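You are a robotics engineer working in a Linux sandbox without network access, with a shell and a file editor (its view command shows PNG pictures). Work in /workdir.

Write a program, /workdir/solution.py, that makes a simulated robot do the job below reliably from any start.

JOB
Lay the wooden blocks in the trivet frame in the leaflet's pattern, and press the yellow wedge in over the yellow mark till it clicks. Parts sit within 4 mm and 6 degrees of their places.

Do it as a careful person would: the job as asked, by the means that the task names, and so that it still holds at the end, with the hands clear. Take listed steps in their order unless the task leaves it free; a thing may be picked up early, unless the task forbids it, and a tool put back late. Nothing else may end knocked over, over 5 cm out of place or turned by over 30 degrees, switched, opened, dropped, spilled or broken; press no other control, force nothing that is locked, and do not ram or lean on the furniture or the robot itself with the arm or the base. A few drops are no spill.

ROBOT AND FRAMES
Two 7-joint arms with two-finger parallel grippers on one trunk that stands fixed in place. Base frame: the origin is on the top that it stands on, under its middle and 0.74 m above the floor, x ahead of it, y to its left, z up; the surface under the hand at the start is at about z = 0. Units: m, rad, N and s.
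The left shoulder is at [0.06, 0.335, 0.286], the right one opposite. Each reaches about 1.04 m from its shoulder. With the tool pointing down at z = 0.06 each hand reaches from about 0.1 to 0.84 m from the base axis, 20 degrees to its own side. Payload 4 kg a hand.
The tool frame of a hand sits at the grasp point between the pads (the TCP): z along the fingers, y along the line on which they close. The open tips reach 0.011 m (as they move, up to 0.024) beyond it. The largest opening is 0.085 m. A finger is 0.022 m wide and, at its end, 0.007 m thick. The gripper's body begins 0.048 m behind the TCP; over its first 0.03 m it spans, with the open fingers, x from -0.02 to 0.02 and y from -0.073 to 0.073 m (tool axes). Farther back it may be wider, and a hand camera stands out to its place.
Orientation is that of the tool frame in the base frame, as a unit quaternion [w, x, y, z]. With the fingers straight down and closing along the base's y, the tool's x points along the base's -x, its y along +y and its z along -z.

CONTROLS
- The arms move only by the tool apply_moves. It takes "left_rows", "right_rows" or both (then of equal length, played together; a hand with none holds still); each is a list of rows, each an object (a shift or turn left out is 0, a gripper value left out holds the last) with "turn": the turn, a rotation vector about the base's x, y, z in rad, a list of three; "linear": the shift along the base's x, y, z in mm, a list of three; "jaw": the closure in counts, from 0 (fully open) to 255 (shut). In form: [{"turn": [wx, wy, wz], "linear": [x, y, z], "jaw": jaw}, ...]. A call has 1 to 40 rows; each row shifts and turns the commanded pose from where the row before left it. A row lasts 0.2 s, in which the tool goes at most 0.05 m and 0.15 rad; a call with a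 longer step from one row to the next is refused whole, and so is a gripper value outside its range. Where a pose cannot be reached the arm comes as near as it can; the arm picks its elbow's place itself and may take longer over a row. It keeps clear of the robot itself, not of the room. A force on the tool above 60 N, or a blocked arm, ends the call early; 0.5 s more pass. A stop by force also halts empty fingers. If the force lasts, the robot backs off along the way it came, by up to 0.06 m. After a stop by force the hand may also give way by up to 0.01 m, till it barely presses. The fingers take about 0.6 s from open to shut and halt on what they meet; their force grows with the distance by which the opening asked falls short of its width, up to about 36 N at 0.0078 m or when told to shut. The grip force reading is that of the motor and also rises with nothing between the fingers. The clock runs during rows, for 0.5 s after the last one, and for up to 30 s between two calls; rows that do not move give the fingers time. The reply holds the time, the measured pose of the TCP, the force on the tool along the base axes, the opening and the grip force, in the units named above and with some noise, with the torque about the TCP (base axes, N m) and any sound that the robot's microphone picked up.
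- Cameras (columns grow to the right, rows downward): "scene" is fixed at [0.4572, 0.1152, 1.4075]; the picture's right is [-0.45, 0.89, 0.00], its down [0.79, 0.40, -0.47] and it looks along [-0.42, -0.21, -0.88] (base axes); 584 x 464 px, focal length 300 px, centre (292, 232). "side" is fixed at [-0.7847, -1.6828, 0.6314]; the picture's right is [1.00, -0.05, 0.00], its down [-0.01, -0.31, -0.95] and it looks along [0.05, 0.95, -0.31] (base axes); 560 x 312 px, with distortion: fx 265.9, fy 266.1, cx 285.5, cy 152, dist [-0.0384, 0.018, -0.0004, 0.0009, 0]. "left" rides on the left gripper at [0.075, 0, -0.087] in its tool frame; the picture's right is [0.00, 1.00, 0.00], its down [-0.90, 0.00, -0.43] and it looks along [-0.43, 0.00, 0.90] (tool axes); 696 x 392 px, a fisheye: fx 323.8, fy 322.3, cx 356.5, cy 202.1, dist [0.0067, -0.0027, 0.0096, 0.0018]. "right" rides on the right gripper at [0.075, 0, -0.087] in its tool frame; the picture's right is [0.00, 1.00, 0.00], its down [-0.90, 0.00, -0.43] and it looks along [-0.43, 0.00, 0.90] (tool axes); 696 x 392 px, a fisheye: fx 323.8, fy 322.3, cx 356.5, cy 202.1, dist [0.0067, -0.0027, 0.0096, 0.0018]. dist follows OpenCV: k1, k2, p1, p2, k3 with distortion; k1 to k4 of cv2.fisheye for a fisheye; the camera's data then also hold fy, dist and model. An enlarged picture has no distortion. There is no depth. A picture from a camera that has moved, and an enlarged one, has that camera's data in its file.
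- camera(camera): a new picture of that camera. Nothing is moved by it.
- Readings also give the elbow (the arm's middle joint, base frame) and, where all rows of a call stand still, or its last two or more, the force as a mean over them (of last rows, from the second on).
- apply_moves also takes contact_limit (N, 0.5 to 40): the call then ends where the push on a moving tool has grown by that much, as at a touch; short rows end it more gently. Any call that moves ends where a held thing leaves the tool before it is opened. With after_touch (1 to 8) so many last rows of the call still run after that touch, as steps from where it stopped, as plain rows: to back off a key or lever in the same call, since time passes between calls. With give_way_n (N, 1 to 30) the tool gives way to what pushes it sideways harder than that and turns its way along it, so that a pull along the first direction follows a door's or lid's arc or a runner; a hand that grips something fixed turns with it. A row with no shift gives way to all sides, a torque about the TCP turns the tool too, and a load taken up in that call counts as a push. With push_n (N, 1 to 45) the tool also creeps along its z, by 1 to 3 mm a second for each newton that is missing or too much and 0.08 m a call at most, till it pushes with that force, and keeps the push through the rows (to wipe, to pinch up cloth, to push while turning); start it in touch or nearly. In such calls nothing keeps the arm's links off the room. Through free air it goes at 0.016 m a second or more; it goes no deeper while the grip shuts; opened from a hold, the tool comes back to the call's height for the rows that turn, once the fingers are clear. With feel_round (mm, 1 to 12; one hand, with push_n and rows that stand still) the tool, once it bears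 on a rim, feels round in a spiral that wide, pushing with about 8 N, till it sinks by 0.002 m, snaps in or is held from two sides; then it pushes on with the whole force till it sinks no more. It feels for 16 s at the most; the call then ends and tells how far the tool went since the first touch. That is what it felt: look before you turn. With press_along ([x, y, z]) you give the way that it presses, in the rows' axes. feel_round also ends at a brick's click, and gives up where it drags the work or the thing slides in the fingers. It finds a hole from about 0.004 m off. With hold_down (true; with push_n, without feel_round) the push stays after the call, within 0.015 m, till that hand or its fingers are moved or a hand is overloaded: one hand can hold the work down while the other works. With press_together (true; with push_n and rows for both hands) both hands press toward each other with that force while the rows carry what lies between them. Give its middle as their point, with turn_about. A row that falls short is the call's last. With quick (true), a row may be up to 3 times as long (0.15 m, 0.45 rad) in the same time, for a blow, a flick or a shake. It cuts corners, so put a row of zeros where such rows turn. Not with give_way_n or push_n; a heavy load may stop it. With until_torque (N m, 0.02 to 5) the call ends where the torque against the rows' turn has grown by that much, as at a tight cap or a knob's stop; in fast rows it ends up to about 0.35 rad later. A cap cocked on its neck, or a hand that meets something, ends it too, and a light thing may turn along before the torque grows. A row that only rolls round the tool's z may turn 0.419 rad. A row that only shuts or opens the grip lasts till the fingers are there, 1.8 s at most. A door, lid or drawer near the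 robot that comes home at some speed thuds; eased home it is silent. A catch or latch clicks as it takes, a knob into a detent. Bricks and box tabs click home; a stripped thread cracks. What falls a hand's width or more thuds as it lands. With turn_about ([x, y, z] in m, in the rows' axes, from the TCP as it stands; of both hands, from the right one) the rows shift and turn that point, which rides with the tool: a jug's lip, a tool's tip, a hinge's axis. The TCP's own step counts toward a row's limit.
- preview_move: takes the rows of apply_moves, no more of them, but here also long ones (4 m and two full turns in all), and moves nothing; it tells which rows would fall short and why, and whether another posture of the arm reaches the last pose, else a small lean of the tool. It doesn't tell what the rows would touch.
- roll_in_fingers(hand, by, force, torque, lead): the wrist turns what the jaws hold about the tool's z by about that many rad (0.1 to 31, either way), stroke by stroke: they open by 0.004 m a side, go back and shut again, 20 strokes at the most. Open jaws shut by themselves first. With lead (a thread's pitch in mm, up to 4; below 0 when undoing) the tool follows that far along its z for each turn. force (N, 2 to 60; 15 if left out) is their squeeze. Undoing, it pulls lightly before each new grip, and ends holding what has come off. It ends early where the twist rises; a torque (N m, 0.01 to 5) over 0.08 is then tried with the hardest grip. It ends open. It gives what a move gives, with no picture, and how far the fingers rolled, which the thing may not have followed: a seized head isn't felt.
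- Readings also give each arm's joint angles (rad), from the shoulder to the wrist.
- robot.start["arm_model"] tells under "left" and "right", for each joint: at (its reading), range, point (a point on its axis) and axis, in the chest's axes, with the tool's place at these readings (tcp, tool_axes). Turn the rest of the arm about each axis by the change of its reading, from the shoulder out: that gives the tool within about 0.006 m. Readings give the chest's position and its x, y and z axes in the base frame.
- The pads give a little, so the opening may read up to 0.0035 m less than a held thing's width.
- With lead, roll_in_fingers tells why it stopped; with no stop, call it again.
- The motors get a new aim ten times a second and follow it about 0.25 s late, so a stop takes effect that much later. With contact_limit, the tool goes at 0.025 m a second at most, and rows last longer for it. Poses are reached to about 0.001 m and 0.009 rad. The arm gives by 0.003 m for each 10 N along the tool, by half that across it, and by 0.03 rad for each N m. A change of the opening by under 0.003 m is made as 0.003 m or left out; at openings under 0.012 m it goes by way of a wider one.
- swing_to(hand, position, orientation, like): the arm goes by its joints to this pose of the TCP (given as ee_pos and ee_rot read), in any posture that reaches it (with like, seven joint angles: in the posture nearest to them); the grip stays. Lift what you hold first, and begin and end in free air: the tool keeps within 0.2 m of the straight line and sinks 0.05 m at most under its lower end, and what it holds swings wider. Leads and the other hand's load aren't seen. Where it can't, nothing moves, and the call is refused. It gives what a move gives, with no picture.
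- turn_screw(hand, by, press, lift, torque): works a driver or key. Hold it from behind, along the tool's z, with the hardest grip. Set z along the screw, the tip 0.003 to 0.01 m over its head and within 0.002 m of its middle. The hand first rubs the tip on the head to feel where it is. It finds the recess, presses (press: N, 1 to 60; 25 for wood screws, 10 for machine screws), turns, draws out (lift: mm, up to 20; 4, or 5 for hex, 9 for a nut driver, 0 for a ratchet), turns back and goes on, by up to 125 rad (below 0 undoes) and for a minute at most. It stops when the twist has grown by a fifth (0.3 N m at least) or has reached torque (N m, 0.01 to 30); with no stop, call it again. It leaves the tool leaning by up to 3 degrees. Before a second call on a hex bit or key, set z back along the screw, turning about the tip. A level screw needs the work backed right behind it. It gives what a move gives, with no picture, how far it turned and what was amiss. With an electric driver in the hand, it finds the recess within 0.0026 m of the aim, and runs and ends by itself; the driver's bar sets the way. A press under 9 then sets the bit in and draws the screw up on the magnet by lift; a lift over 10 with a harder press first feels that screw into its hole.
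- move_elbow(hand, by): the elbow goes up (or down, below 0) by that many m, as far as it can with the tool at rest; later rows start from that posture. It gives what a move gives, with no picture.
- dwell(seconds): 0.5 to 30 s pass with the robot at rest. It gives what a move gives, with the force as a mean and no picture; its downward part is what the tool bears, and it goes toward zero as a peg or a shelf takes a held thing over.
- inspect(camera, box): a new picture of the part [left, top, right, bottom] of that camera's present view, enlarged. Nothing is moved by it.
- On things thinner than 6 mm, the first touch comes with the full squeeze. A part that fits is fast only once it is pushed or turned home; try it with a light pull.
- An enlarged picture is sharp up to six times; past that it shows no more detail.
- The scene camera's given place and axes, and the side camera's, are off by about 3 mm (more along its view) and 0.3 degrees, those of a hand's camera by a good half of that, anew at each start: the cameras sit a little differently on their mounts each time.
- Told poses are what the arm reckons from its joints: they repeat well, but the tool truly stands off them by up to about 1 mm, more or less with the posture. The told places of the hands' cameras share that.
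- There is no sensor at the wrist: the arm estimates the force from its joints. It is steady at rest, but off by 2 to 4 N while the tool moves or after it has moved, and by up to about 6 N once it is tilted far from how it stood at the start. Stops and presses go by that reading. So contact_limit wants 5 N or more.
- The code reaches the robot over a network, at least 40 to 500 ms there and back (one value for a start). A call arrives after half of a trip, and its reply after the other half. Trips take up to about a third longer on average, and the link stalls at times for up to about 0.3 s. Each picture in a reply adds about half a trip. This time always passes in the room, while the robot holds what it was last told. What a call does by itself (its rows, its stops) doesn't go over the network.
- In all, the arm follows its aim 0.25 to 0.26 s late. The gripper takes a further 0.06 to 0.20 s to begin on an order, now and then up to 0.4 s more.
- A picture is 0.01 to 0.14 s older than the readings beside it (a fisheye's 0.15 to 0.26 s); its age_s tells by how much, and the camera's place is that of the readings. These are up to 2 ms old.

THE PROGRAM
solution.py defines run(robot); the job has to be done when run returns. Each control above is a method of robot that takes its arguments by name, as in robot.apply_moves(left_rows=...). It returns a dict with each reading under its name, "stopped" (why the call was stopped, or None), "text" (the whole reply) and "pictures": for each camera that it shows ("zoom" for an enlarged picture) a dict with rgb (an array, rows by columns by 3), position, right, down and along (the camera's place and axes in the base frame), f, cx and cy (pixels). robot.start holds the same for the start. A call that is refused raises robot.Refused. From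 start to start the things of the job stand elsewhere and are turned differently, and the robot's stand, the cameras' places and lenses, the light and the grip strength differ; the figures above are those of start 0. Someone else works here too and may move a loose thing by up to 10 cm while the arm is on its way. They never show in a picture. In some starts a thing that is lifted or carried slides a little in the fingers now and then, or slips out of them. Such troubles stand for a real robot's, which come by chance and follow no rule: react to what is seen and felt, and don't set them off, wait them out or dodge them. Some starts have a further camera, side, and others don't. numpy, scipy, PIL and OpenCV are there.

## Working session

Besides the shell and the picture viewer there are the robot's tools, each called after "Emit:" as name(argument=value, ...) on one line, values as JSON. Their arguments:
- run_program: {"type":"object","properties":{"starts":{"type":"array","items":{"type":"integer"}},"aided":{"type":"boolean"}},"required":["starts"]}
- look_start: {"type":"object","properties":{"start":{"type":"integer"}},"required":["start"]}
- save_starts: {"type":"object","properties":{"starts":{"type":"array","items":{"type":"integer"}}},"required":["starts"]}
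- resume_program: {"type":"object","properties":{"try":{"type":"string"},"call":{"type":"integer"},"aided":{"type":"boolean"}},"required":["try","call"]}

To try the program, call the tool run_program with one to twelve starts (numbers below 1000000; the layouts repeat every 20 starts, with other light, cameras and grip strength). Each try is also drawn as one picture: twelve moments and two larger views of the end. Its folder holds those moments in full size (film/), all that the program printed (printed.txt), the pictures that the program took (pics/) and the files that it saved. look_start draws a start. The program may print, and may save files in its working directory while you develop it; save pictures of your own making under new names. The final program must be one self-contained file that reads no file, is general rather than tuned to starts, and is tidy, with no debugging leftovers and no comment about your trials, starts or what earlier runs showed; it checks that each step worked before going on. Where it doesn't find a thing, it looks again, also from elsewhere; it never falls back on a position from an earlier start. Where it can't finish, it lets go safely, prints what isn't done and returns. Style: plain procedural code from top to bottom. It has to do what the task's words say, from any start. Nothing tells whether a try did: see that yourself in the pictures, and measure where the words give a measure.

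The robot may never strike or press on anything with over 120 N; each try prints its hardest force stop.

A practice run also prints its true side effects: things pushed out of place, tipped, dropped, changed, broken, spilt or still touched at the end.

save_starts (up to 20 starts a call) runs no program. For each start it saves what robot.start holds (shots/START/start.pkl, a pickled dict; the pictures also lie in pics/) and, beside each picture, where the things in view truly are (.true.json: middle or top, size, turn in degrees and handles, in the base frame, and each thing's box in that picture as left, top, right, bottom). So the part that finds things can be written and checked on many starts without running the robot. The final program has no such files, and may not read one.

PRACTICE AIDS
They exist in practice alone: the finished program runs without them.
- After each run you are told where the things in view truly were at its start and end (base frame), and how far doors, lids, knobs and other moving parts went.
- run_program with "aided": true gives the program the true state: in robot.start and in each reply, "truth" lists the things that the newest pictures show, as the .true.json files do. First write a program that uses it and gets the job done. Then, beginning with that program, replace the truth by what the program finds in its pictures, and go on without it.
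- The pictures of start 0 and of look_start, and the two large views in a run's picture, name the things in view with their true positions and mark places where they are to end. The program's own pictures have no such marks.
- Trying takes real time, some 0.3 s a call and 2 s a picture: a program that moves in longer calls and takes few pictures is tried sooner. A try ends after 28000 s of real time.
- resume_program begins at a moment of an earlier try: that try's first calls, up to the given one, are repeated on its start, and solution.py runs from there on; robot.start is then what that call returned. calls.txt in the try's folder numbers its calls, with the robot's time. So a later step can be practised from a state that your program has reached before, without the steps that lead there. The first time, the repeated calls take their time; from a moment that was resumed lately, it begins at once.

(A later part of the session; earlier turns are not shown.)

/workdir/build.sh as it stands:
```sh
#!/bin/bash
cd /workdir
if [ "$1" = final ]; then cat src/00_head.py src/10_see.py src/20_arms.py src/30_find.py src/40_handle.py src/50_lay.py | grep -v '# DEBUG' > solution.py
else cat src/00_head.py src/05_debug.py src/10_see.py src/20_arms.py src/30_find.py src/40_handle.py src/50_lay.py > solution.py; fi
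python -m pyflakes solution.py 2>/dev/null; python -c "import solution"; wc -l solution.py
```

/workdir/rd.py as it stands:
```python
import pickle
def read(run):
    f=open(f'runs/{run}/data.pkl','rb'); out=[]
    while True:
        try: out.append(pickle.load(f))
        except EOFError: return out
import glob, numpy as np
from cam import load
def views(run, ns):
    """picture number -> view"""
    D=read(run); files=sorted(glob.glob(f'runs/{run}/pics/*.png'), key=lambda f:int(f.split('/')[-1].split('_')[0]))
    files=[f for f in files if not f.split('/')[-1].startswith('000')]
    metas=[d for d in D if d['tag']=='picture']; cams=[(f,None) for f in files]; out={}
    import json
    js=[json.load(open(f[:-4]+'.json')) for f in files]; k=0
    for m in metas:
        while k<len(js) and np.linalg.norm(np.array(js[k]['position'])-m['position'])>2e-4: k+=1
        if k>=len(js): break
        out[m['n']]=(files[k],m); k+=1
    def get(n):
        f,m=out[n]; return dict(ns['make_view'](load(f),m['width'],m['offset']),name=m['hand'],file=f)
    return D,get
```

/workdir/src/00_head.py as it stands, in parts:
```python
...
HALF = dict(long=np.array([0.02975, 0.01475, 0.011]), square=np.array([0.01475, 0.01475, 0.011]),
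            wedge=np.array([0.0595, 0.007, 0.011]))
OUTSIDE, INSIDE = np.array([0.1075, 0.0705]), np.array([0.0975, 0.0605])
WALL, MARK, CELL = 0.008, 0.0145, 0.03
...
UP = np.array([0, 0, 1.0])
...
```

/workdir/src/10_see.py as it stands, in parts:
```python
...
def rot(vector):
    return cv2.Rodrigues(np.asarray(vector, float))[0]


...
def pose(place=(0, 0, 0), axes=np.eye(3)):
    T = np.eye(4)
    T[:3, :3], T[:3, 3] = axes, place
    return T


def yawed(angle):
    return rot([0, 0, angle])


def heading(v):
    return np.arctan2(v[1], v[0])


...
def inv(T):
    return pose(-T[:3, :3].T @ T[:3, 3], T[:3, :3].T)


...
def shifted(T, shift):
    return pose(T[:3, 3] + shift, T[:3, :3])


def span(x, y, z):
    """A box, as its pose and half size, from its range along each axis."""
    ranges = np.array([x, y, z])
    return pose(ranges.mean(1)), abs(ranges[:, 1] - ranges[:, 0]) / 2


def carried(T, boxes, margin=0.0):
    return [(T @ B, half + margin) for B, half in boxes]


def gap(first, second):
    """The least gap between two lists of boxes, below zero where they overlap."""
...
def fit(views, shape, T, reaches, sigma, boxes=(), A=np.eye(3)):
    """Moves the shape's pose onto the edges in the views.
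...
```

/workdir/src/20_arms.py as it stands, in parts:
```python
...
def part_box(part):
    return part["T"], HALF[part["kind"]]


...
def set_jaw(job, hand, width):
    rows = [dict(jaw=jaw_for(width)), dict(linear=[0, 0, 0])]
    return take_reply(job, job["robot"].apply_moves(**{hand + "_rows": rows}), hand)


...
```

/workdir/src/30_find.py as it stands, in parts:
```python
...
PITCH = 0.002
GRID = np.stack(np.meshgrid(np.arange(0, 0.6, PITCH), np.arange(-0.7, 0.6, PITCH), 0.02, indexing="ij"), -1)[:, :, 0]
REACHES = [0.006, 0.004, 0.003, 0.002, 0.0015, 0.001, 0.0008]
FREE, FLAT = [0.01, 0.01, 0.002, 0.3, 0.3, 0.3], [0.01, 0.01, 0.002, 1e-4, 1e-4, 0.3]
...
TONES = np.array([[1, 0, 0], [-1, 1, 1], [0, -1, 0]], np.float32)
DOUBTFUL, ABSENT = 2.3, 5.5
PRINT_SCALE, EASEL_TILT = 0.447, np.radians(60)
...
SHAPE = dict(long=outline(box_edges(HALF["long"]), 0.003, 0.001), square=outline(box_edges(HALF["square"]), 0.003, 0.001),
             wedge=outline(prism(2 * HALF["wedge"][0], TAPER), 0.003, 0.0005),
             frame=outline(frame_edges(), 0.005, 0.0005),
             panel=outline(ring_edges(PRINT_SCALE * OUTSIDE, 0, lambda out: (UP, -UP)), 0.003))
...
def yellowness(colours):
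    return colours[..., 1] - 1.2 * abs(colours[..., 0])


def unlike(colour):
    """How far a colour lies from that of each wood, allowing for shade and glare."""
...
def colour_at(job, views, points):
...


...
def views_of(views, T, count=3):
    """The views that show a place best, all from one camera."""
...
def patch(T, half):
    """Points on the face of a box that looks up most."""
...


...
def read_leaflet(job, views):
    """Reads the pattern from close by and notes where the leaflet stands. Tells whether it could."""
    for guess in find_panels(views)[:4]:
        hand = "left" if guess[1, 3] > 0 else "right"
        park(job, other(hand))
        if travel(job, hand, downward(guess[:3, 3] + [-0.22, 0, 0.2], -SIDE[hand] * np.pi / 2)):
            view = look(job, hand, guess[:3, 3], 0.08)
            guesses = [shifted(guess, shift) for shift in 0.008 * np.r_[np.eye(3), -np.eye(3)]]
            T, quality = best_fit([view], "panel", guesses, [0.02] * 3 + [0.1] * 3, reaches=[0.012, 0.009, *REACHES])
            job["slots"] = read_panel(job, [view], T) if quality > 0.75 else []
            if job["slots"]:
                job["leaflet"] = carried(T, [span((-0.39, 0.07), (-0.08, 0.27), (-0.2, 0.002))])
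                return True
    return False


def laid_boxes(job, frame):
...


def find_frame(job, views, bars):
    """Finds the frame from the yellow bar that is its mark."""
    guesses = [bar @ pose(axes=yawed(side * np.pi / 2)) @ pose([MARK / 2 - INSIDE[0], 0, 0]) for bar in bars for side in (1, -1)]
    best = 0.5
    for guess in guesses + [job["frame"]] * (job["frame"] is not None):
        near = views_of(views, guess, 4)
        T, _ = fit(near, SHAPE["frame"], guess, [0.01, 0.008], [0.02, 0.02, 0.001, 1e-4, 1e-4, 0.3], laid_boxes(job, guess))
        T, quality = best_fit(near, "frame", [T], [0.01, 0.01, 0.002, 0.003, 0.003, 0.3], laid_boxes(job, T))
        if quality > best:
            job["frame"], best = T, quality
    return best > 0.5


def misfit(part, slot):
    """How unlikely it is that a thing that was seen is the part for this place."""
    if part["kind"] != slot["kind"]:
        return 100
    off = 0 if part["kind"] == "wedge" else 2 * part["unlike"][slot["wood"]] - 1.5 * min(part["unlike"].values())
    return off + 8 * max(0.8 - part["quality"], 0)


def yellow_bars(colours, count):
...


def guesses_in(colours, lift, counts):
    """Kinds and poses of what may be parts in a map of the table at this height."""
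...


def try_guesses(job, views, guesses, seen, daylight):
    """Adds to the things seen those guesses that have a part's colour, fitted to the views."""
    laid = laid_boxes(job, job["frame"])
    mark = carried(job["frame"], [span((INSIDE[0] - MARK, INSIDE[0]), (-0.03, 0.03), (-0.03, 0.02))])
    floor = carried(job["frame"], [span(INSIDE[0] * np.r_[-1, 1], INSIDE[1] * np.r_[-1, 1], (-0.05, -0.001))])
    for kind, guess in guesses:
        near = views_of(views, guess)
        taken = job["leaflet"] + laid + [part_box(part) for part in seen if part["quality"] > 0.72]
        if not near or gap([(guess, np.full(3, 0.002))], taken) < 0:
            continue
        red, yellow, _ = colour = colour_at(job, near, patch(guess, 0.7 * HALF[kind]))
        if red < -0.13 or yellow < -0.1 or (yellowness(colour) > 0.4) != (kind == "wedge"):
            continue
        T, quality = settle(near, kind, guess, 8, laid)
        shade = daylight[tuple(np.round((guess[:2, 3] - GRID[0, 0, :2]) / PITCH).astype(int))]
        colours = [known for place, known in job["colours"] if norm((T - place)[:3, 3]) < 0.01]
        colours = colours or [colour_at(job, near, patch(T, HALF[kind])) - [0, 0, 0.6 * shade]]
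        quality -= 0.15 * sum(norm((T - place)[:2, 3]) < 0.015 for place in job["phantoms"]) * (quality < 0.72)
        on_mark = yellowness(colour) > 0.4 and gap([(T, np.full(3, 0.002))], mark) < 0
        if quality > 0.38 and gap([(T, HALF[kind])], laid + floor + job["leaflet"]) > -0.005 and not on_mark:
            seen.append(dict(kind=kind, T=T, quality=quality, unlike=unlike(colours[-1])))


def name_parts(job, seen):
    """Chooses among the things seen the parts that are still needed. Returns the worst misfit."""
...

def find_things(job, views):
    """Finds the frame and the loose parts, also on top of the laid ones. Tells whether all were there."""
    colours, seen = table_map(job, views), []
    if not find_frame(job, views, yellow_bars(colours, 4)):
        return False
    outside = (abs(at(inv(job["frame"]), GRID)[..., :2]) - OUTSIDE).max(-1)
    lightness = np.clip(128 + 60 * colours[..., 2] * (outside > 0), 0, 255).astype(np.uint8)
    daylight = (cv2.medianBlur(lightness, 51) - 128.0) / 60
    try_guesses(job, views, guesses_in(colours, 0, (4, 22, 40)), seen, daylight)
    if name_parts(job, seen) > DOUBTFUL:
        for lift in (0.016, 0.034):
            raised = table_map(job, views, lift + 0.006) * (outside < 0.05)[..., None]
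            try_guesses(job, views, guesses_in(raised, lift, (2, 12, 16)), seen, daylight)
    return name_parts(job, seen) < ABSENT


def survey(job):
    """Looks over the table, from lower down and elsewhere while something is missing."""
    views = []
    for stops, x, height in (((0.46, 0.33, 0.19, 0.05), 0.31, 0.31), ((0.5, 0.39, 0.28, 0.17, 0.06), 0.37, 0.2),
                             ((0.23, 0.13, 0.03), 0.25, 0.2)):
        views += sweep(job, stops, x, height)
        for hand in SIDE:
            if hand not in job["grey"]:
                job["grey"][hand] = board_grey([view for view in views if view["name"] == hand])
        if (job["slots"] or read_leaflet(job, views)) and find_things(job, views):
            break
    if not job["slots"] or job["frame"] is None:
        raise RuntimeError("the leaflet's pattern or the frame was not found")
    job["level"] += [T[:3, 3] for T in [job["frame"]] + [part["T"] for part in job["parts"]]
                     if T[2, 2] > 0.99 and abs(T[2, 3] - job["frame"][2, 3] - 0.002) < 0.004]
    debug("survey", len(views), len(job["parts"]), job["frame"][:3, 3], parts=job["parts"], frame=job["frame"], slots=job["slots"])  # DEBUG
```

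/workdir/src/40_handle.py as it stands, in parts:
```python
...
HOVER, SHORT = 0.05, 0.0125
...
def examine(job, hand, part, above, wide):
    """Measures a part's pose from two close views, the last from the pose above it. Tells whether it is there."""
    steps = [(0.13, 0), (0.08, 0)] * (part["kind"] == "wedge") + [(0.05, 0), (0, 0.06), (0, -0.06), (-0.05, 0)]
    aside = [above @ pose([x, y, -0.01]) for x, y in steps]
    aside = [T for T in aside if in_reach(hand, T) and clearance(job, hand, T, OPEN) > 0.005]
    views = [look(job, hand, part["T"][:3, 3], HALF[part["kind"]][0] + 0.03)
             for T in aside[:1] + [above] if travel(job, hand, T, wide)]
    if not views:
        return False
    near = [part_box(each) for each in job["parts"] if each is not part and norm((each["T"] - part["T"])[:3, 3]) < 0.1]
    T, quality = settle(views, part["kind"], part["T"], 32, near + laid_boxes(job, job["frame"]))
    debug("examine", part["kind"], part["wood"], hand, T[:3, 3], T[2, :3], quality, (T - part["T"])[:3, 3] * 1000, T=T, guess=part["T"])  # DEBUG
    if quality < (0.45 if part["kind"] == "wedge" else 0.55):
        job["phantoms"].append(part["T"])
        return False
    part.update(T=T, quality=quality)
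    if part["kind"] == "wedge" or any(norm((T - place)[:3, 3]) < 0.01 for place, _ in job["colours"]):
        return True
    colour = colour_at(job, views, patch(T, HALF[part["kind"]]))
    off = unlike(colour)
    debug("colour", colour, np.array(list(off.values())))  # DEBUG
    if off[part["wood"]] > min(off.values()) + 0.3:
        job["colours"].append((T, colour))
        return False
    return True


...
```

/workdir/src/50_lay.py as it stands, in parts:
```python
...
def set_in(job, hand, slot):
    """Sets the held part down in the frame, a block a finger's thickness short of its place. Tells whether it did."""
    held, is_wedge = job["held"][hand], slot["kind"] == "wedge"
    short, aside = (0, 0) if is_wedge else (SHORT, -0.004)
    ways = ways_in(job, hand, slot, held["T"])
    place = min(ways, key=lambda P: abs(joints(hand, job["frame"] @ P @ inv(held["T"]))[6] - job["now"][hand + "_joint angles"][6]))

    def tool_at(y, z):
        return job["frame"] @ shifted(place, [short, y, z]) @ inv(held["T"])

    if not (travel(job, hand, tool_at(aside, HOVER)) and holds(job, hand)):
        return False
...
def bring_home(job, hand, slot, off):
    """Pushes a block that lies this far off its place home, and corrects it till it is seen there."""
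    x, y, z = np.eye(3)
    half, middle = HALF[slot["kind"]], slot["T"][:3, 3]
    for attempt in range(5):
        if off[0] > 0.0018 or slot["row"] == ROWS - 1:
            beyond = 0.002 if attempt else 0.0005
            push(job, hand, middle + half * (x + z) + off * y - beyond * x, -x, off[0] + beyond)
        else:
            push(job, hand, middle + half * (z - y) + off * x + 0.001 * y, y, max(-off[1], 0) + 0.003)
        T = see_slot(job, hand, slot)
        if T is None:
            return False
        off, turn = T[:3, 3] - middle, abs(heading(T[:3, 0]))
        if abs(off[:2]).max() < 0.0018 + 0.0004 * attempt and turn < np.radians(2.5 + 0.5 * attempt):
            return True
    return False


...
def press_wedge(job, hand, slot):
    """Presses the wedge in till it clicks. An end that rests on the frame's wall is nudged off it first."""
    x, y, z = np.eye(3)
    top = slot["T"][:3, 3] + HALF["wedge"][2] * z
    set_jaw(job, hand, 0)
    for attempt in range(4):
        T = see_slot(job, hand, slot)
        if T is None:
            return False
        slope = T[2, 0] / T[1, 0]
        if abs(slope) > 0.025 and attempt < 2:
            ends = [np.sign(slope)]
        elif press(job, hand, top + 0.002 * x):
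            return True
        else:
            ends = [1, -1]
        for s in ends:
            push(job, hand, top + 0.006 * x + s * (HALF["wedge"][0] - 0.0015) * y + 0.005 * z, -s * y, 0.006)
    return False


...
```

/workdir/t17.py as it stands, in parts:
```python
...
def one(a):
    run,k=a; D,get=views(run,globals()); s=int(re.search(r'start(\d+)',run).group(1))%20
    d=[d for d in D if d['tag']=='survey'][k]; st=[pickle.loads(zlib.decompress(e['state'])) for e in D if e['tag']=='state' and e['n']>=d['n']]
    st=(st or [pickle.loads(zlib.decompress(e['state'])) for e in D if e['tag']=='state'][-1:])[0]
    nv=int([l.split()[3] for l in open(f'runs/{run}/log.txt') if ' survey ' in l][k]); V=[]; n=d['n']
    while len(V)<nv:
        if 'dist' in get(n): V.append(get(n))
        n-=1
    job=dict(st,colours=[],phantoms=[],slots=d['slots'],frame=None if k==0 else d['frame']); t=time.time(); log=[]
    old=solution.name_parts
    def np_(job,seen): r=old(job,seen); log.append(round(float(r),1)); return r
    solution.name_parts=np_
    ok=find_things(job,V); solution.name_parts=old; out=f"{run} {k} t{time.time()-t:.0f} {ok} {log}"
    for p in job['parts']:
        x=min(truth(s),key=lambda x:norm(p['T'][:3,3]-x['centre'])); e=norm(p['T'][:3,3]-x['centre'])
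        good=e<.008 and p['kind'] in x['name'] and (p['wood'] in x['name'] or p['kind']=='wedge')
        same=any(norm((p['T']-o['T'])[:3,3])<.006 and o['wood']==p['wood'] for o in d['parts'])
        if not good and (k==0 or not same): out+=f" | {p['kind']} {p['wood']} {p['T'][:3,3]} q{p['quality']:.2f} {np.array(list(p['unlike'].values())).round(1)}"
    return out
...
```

View /tmp/a.png

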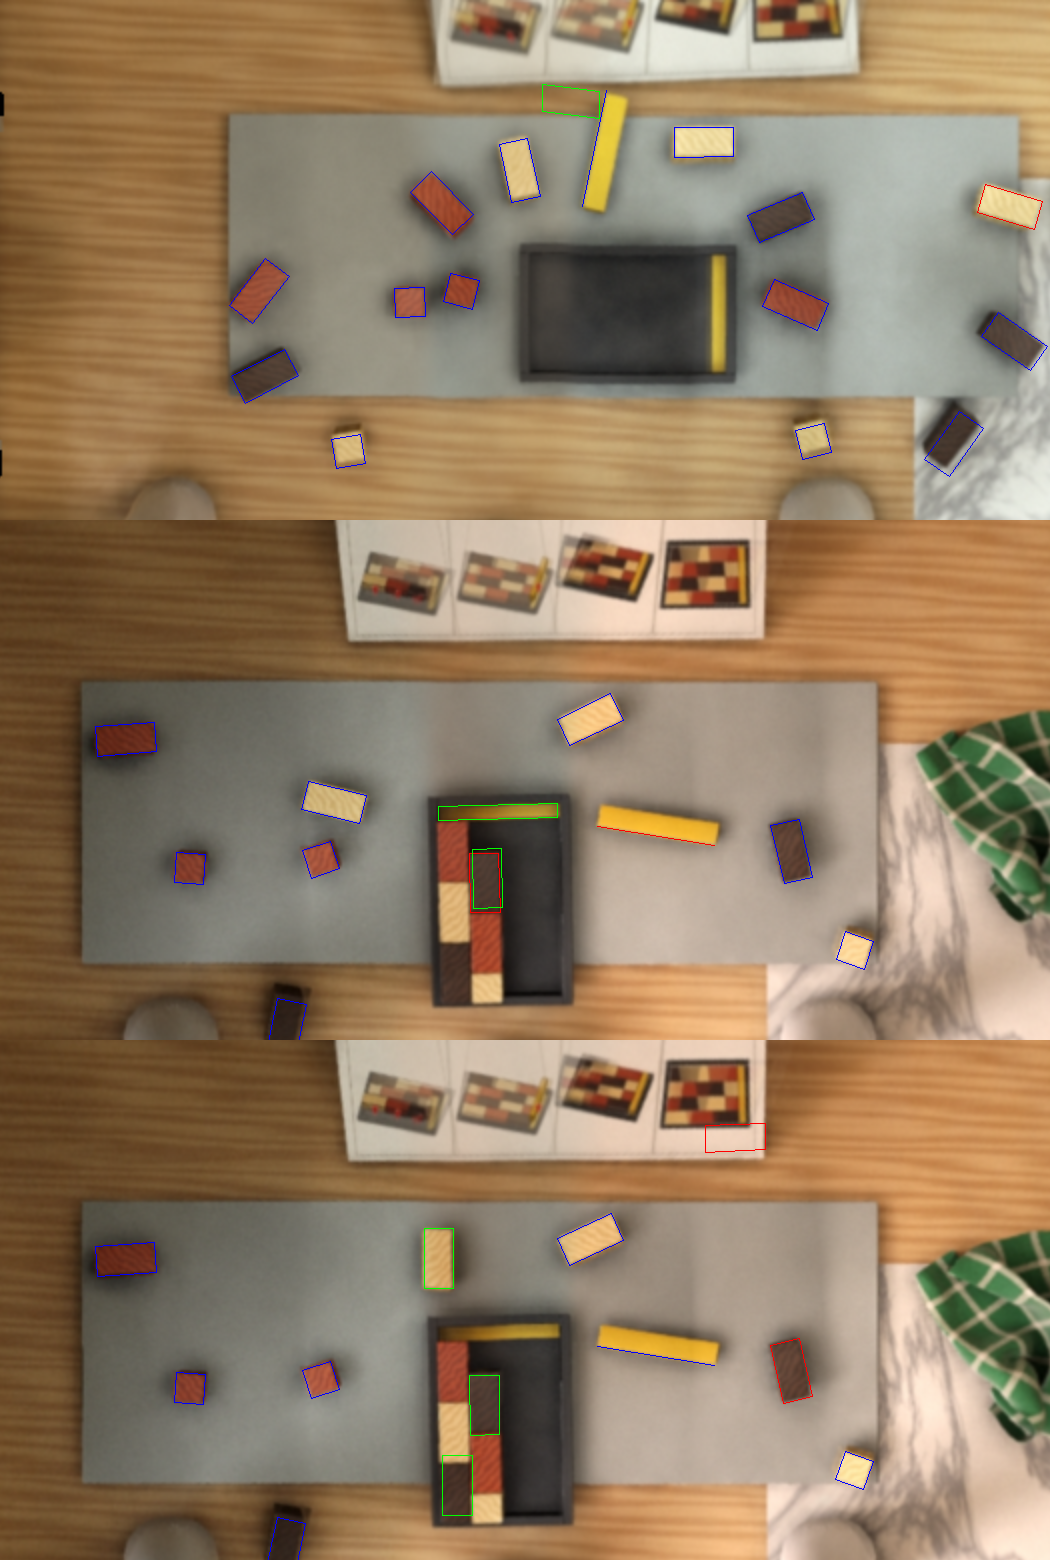

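```bash
cd /workdir && cat > ed.py <<'EOF'
def sub(f,a,b,n=1):
    s=open('/workdir/src/'+f).read(); assert s.count(a)>=1,(f,a); open('/workdir/src/'+f,'w').write(s.replace(a,b,n))
def func(f,name,new):
    import re
    s=open('/workdir/src/'+f).read(); m=re.search(r'^def %s\(.*?(?=^\n\n(def |# ---|[A-Z_]+ =)|\Z)'%name,s,re.S|re.M); assert m,name
    open('/workdir/src/'+f,'w').write(s[:m.start()]+new.strip('\n')+'\n'+s[m.end():])
EOF
python - <<'EOF'
from ed import *
func('30_find.py','settle','''
def settle(views, kind, T, tries, solids):
    """A part's pose near a guess and outside these boxes: lying flat if that fits as well as any, else leaning."""
    def best_of(guesses, sigma):
        fits = [fit(views, SHAPE[kind], guess, REACHES, sigma, solids) for guess in guesses]
        return max(((P, share + 20 * min(gap([(P, HALF[kind])], solids) + 0.003, 0)) for P, share in fits),
                   key=lambda result: result[1])

    rng, level = np.random.default_rng(0), pose(T[:3, 3], yawed(heading(T[:3, 0])))
    toward_eye = (views[0]["eye"] - T[:3, 3]) / (views[0]["eye"][2] - T[2, 3]) - UP
    shifts = [np.zeros(3), 0.008 * toward_eye, 0.016 * toward_eye + 0.002 * UP, -0.009 * UP, 0.009 * (toward_eye + UP)]
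    rolls = [pose(axes=rot([k * np.pi / 2, 0, 0])) for k in range(4 if kind == "wedge" else 1)]
    flat, quality = best_of([shifted(level, shift) @ roll for shift in shifts for roll in rolls], FLAT)
    if not 0.25 < quality < 0.78:
        return flat, quality
    guesses = [T, flat]
    for k in range(tries):
        side = rot(np.pi / 2 * np.eye(3)[k // 2 % 2]) if k % 2 and kind != "wedge" else np.eye(3)
        turn = rot(rng.normal(size=3) * ([0.3, 0.1, 0.05] if kind == "wedge" else [0.25, 0.25, 0.15]))
        guesses.append(shifted(flat, rng.normal(size=3) * 0.003 + shifts[k // 4 % 2]) @ pose(axes=turn @ side))
    leaning, better = best_of(guesses, FREE)
    return (leaning, better - 0.07) if better - 0.07 > quality else (flat, quality)
''')
func('30_find.py','try_guesses','''
def on_mark(job, T):
    T = inv(job["frame"]) @ T
    return abs(T[0, 3] - INSIDE[0] + MARK / 2) < 0.012 and abs(T[1, 3]) < 0.02 and abs(T[1, 0]) > 0.98


def try_guesses(job, views, guesses, seen, daylight, credit):
    """Adds to the things seen those guesses that have a part's colour, fitted to the views."""
    solids = ground_boxes(job)
    for kind, guess in guesses:
        near = views_of(views, guess)
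        taken = job["leaflet"] + solids + [part_box(part) for part in seen if part["quality"] > 0.72]
        if not near or gap([(guess, np.full(3, 0.001))], taken) < 0:
            continue
        red, yellow, _ = colour = colour_at(job, near, patch(guess, 0.7 * HALF[kind]))
        if red < -0.13 or yellow < -0.1 or (yellowness(colour) > 0.4) != (kind == "wedge"):
            continue
        T, quality = settle(near, kind, guess, 8, solids)
        if quality < 0.38 or gap([(T, HALF[kind])], job["leaflet"]) < -0.003 or (kind == "wedge" and on_mark(job, T)):
            continue
        shade = daylight[tuple(np.round((guess[:2, 3] - GRID[0, 0, :2]) / PITCH).astype(int))]
        colours = [colour_at(job, near, patch(T, HALF[kind])) - [0, 0, 0.6 * shade]]
        colours += [known for place, known in job["colours"] if norm((T - place)[:3, 3]) < 0.01]
        doubt = 0.17 * sum(norm((T - place)[:2, 3]) < 0.015 for place in job["phantoms"])
        seen.append(dict(kind=kind, T=T, quality=quality + credit - doubt, unlike=unlike(colours[-1])))
''')
sub('30_find.py','def find_frame(','''def ground_boxes(job):
    """What a loose part cannot lie in: the table, the frame's floor and the laid blocks."""
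    x, y = OUTSIDE
    floor = carried(job["frame"], [span((-x, x), (-y, y), (-0.1, 0)), span((-1, 1), (-1, 1), (-0.1, -0.02))])
    return floor + laid_boxes(job, job["frame"])


def find_frame(''')
sub('30_find.py','8 * max(0.8 - part["quality"], 0)','8 * max(0.9 - part["quality"], 0)')
sub('30_find.py','DOUBTFUL, ABSENT = 2.3, 5.5','DOUBTFUL, ABSENT = 2.8, 6.0')
sub('30_find.py','''    try_guesses(job, views, guesses_in(colours, 0, (4, 22, 40)), seen, daylight)
''','''    try_guesses(job, views, [(part["kind"], part["T"]) for part in job["parts"] if part["quality"] > 0.72], seen, daylight, 0.06)
    try_guesses(job, views, guesses_in(colours, 0, (4, 22, 40)), seen, daylight, 0)
''')
sub('30_find.py','for lift in (0.016, 0.034):','for lift in (0.015, 0.031):')
sub('30_find.py','(2, 12, 16)), seen, daylight)','(2, 12, 16)), seen, daylight, -0.1)')
sub('30_find.py','''find_things(job, views):
            break
''','''find_things(job, views):
            break
    else:
        job["phantoms"], job["colours"] = [], []
''')
sub('40_handle.py','near + laid_boxes(job, job["frame"]))','near + ground_boxes(job))')
sub('40_handle.py','''            return True
        set_jaw(job, hand, wide)
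''','''            return True
        job["phantoms"].append(part["T"])
        set_jaw(job, hand, wide)
''')
EOF
./build.sh
python - <<'EOF'
import re
s=open('/workdir/t17.py').read()
s=s.replace("""job=dict(st,colours=[],phantoms=[],slots=d['slots'],frame=None if k==0 else d['frame'])""","""prev=[e for e in D if e['tag']=='state' and e['n']<d['n']]; prev=pickle.loads(zlib.decompress(prev[-1]['state']))['parts'] if prev else []
    job=dict(st,parts=prev,colours=[],phantoms=[],slots=d['slots'],frame=None if k==0 else d['frame'])""").replace("Pool(3)","Pool(2)")
open('/workdir/t17.py','w').write(s)
EOF
python t17.py 016_start20:0,1,4,5,6,8 016_start22 016_start25:0,2,4,6,8 016_start35:0,2,4,6 016_start36:0,1,5,9 014_start9:0 014_start13:0
```

```text
1461 solution.py
016_start20 0 t19 True [2.1, 2.1]
016_start20 1 t16 True [2.0, 2.0]
016_start20 4 t12 True [2.1, 2.1]
016_start20 5 t32 True [4.9, 2.1] | long walnut [0.325 0.018 0.06 ] q0.65 [5.7 3.2 0.3]
016_start20 6 t30 True [3.8, 2.3] | long maple [0.27  0.023 0.052] q0.66 [0.7 5.9 5.4]
016_start20 8 t24 True [3.9, 2.5] | long maple [ 0.293 -0.042  0.06 ] q0.75 [2.6 6.5 5.4]
016_start22 0 t18 True [1.9, 1.9] | square cherry [0.301 0.046 0.012] q0.86 [9.7 0.7 8.2]
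016_start25 0 t34 True [2.9, 2.9] | long maple [ 0.503 -0.075  0.023] q0.63 [1.2 5.8 4.7]
016_start25 2 t41 True [3.0, 3.0] | long maple [ 0.503 -0.075  0.023] q0.60 [1.2 5.8 4.8] | long walnut [ 0.329 -0.062  0.049] q0.75 [3.7 2.5 1.6]
016_start25 4 t32 True [2.9, 2.9]
016_start25 6 t32 True [3.0, 3.0]
016_start25 8 t11 True [2.0, 2.0]
016_start35 0 t11 True [2.1, 2.1] | long walnut [0.434 0.017 0.013] q0.83 [4.4 3.2 1. ]
016_start35 2 t10 True [2.1, 2.1] | long walnut [0.237 0.015 0.03 ] q0.78 [4.3 2.5 1.1]
016_start35 4 t10 True [2.0, 2.0] | long maple [0.381 0.06  0.021] q0.71 [0.7 6.3 5.8] | long walnut [0.234 0.015 0.029] q0.82 [4.3 2.7 0.9]
016_start35 6 t9 True [2.7, 2.7] | long walnut [0.238 0.015 0.035] q0.63 [4.  2.5 1.1]
016_start36 0 t24 True [4.1, 4.1]
016_start36 1 t11 True [1.9, 1.9]
016_start36 5 t12 True [1.4, 1.4]
016_start36 9 t12 True [1.4, 1.4]
014_start9 0 t13 True [2.1, 2.1]
014_start13 0 t13 True [2.3, 2.3]
```

```bash
cd /workdir && python - <<'EOF'
from ed import *
sub('30_find.py','''    """Finds the frame and the loose parts, also on top of the laid ones. Tells whether all were there."""''','''    """Finds the frame and the loose parts, also on top of the laid ones. Returns the worst misfit."""''')
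sub('30_find.py','''yellow_bars(colours, 4)):
        return False''','''yellow_bars(colours, 4)):
        return ABSENT''')
sub('30_find.py','return name_parts(job, seen) < ABSENT','return name_parts(job, seen)')
sub('30_find.py','''    for stops, x, height in (((0.46, 0.33, 0.19, 0.05), 0.31, 0.31), ((0.5, 0.39, 0.28, 0.17, 0.06), 0.37, 0.2),
                             ((0.23, 0.13, 0.03), 0.25, 0.2)):''','''    for stops, x, height, limit in (((0.46, 0.33, 0.19, 0.05), 0.31, 0.31, DOUBTFUL),
                                    ((0.5, 0.39, 0.28, 0.17, 0.06), 0.37, 0.2, ABSENT),
                                    ((0.23, 0.13, 0.03), 0.25, 0.2, ABSENT)):''')
sub('30_find.py','and find_things(job, views):','and find_things(job, views) < limit:')
s=open('/workdir/t18.py').read()
s=s.replace("""job=dict(st,colours=[],phantoms=[],slots=d['slots'],frame=None if k==0 else d['frame'])""","""prev=[e for e in D if e['tag']=='state' and e['n']<d['n']]; prev=pickle.loads(zlib.decompress(prev[-1]['state']))['parts'] if prev else []
    job=dict(st,parts=prev,colours=[],phantoms=[],slots=d['slots'],frame=None if k==0 else d['frame'])""")
open('/workdir/t18.py','w').write(s)
EOF
./build.sh; python t18.py 016_start25:2 016_start20:5; grep -A6 -E "^404 p55 survey" runs/016_start25/log.txt | cut -c1-150
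```

```text
1462 solution.py
016_start25:2 old long maple [ 0.542 -0.282  0.026] [ 0.142 -0.513  0.846] 0.68
016_start25:2 old long walnut [ 0.155 -0.455  0.01 ] [-0.  0.  1.] 0.66
016_start25:2 new long maple [ 0.503 -0.075  0.023] [-0.241 -0.43   0.87 ] 0.6
016_start25:2 new long walnut [ 0.329 -0.062  0.049] [-0. -0.  1.] 0.75
016_start20:5 old long maple [ 0.537 -0.171  0.019] [ 0.113 -0.484  0.868] 0.72
016_start20:5 old long walnut [ 0.357 -0.154  0.019] [-0.013 -0.051  0.999] 0.81
016_start20:5 new long maple [ 0.357 -0.154  0.019] [-0.012 -0.048  0.999] 0.85
016_start20:5 new long walnut [0.325 0.018 0.06 ] [-0. -0.  1.] 0.65
404 p55 survey 7 9 [0.283 -0.129 0.018]
404 p55 state 6 403.80
404 p55 plan right square maple 6.25 False [0.668 -0.099 -0.738]
428 p57 examine square maple right [0.406 -0.022 0.022] [-0.000 -0.000 1.000] 0.789 [-1.0 0.1 -1.1]
428 p57 plan left square maple 2.58 True [-0.000 0.000 -1.000]
445 p59 examine square maple left [0.407 -0.020 0.023] [-0.000 0.000 1.000] 0.897 [1.6 1.1 1.1]
452 p59 grip 0.0296 [0.095 0.416 0.384]
```

View /tmp/a.png

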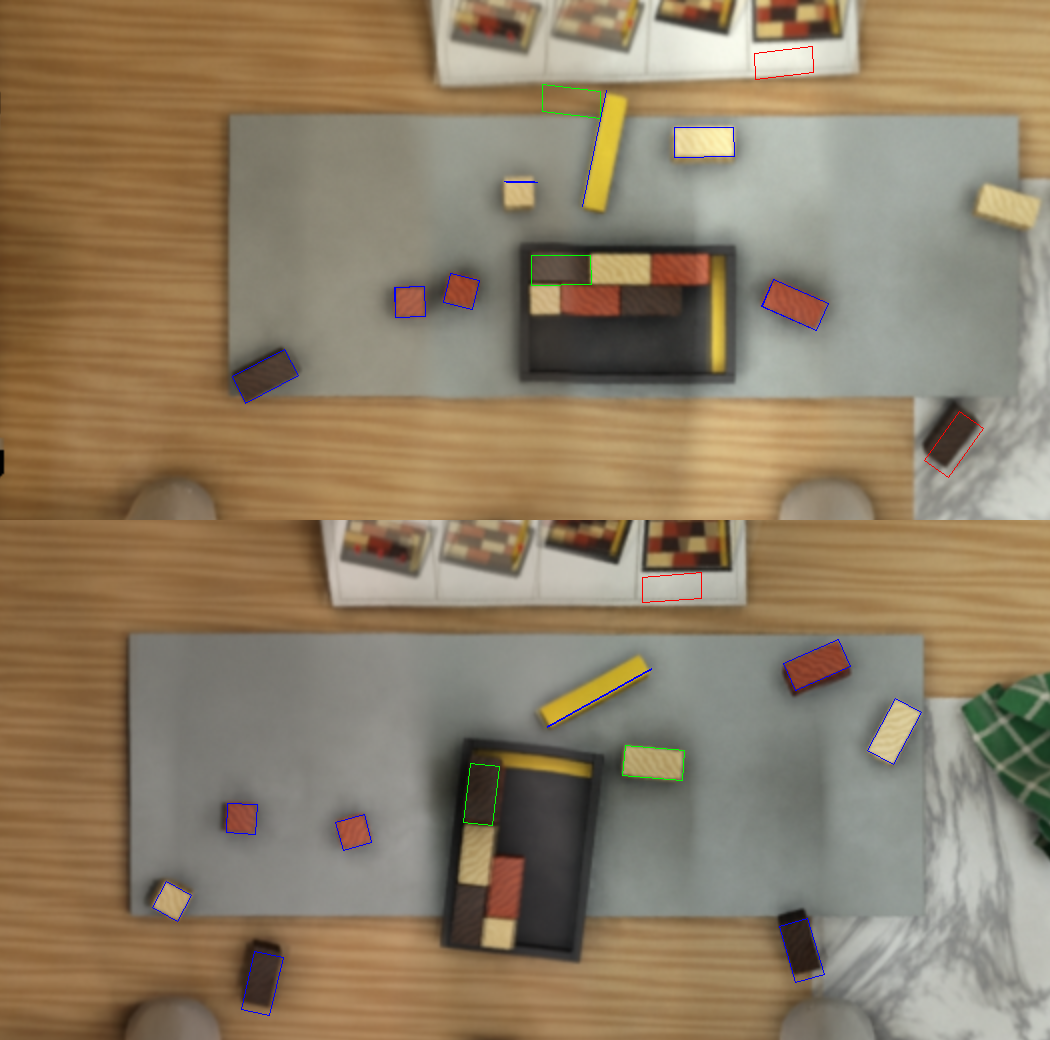

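```bash
cd /workdir && python - <<'EOF'
from ed import *
sub('30_find.py','''        doubt = 0.17 * sum(norm((T - place)[:2, 3]) < 0.015 for place in job["phantoms"])
        seen.append(dict(kind=kind, T=T, quality=quality + credit - doubt, unlike=unlike(colours[-1])))''',
'''        off = unlike(colours[-1])
        twins = [job["frame"] @ slot["T"] for slot in job["slots"] if slot["filled"] and slot["wood"] == min(off, key=off.get)]
        doubt = 0.17 * sum(norm((T - place)[:2, 3]) < 0.015 for place in job["phantoms"] + twins)
        seen.append(dict(kind=kind, T=T, quality=quality + credit - doubt, unlike=off))''')
sub('50_lay.py','(SHORT, -0.004)','(SHORT, -0.007)')
sub('50_lay.py','''    for attempt in range(4):
        T = see_slot''','''    for attempt in range(5):
        T = see_slot''')
sub('50_lay.py','and attempt < 2:','and attempt < 3:')
sub('50_lay.py','-s * y, 0.006)','-s * y, 0.006 * (1 + attempt))')
EOF
./build.sh; python t17.py 016_start25:2 016_start20:5,6
```

```text
1464 solution.py
016_start25 2 t30 3.0031167309037583 [3.0, 3.0] | long maple [ 0.503 -0.075  0.023] q0.60 [1.2 5.8 4.8]
016_start20 5 t34 2.1476833311544454 [4.9, 2.1] | long walnut [0.325 0.018 0.06 ] q0.65 [5.7 3.2 0.3]
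016_start20 6 t20 3.633961442502895 [3.8, 3.6] | long maple [0.27  0.023 0.052] q0.49 [0.7 5.9 5.4]
```

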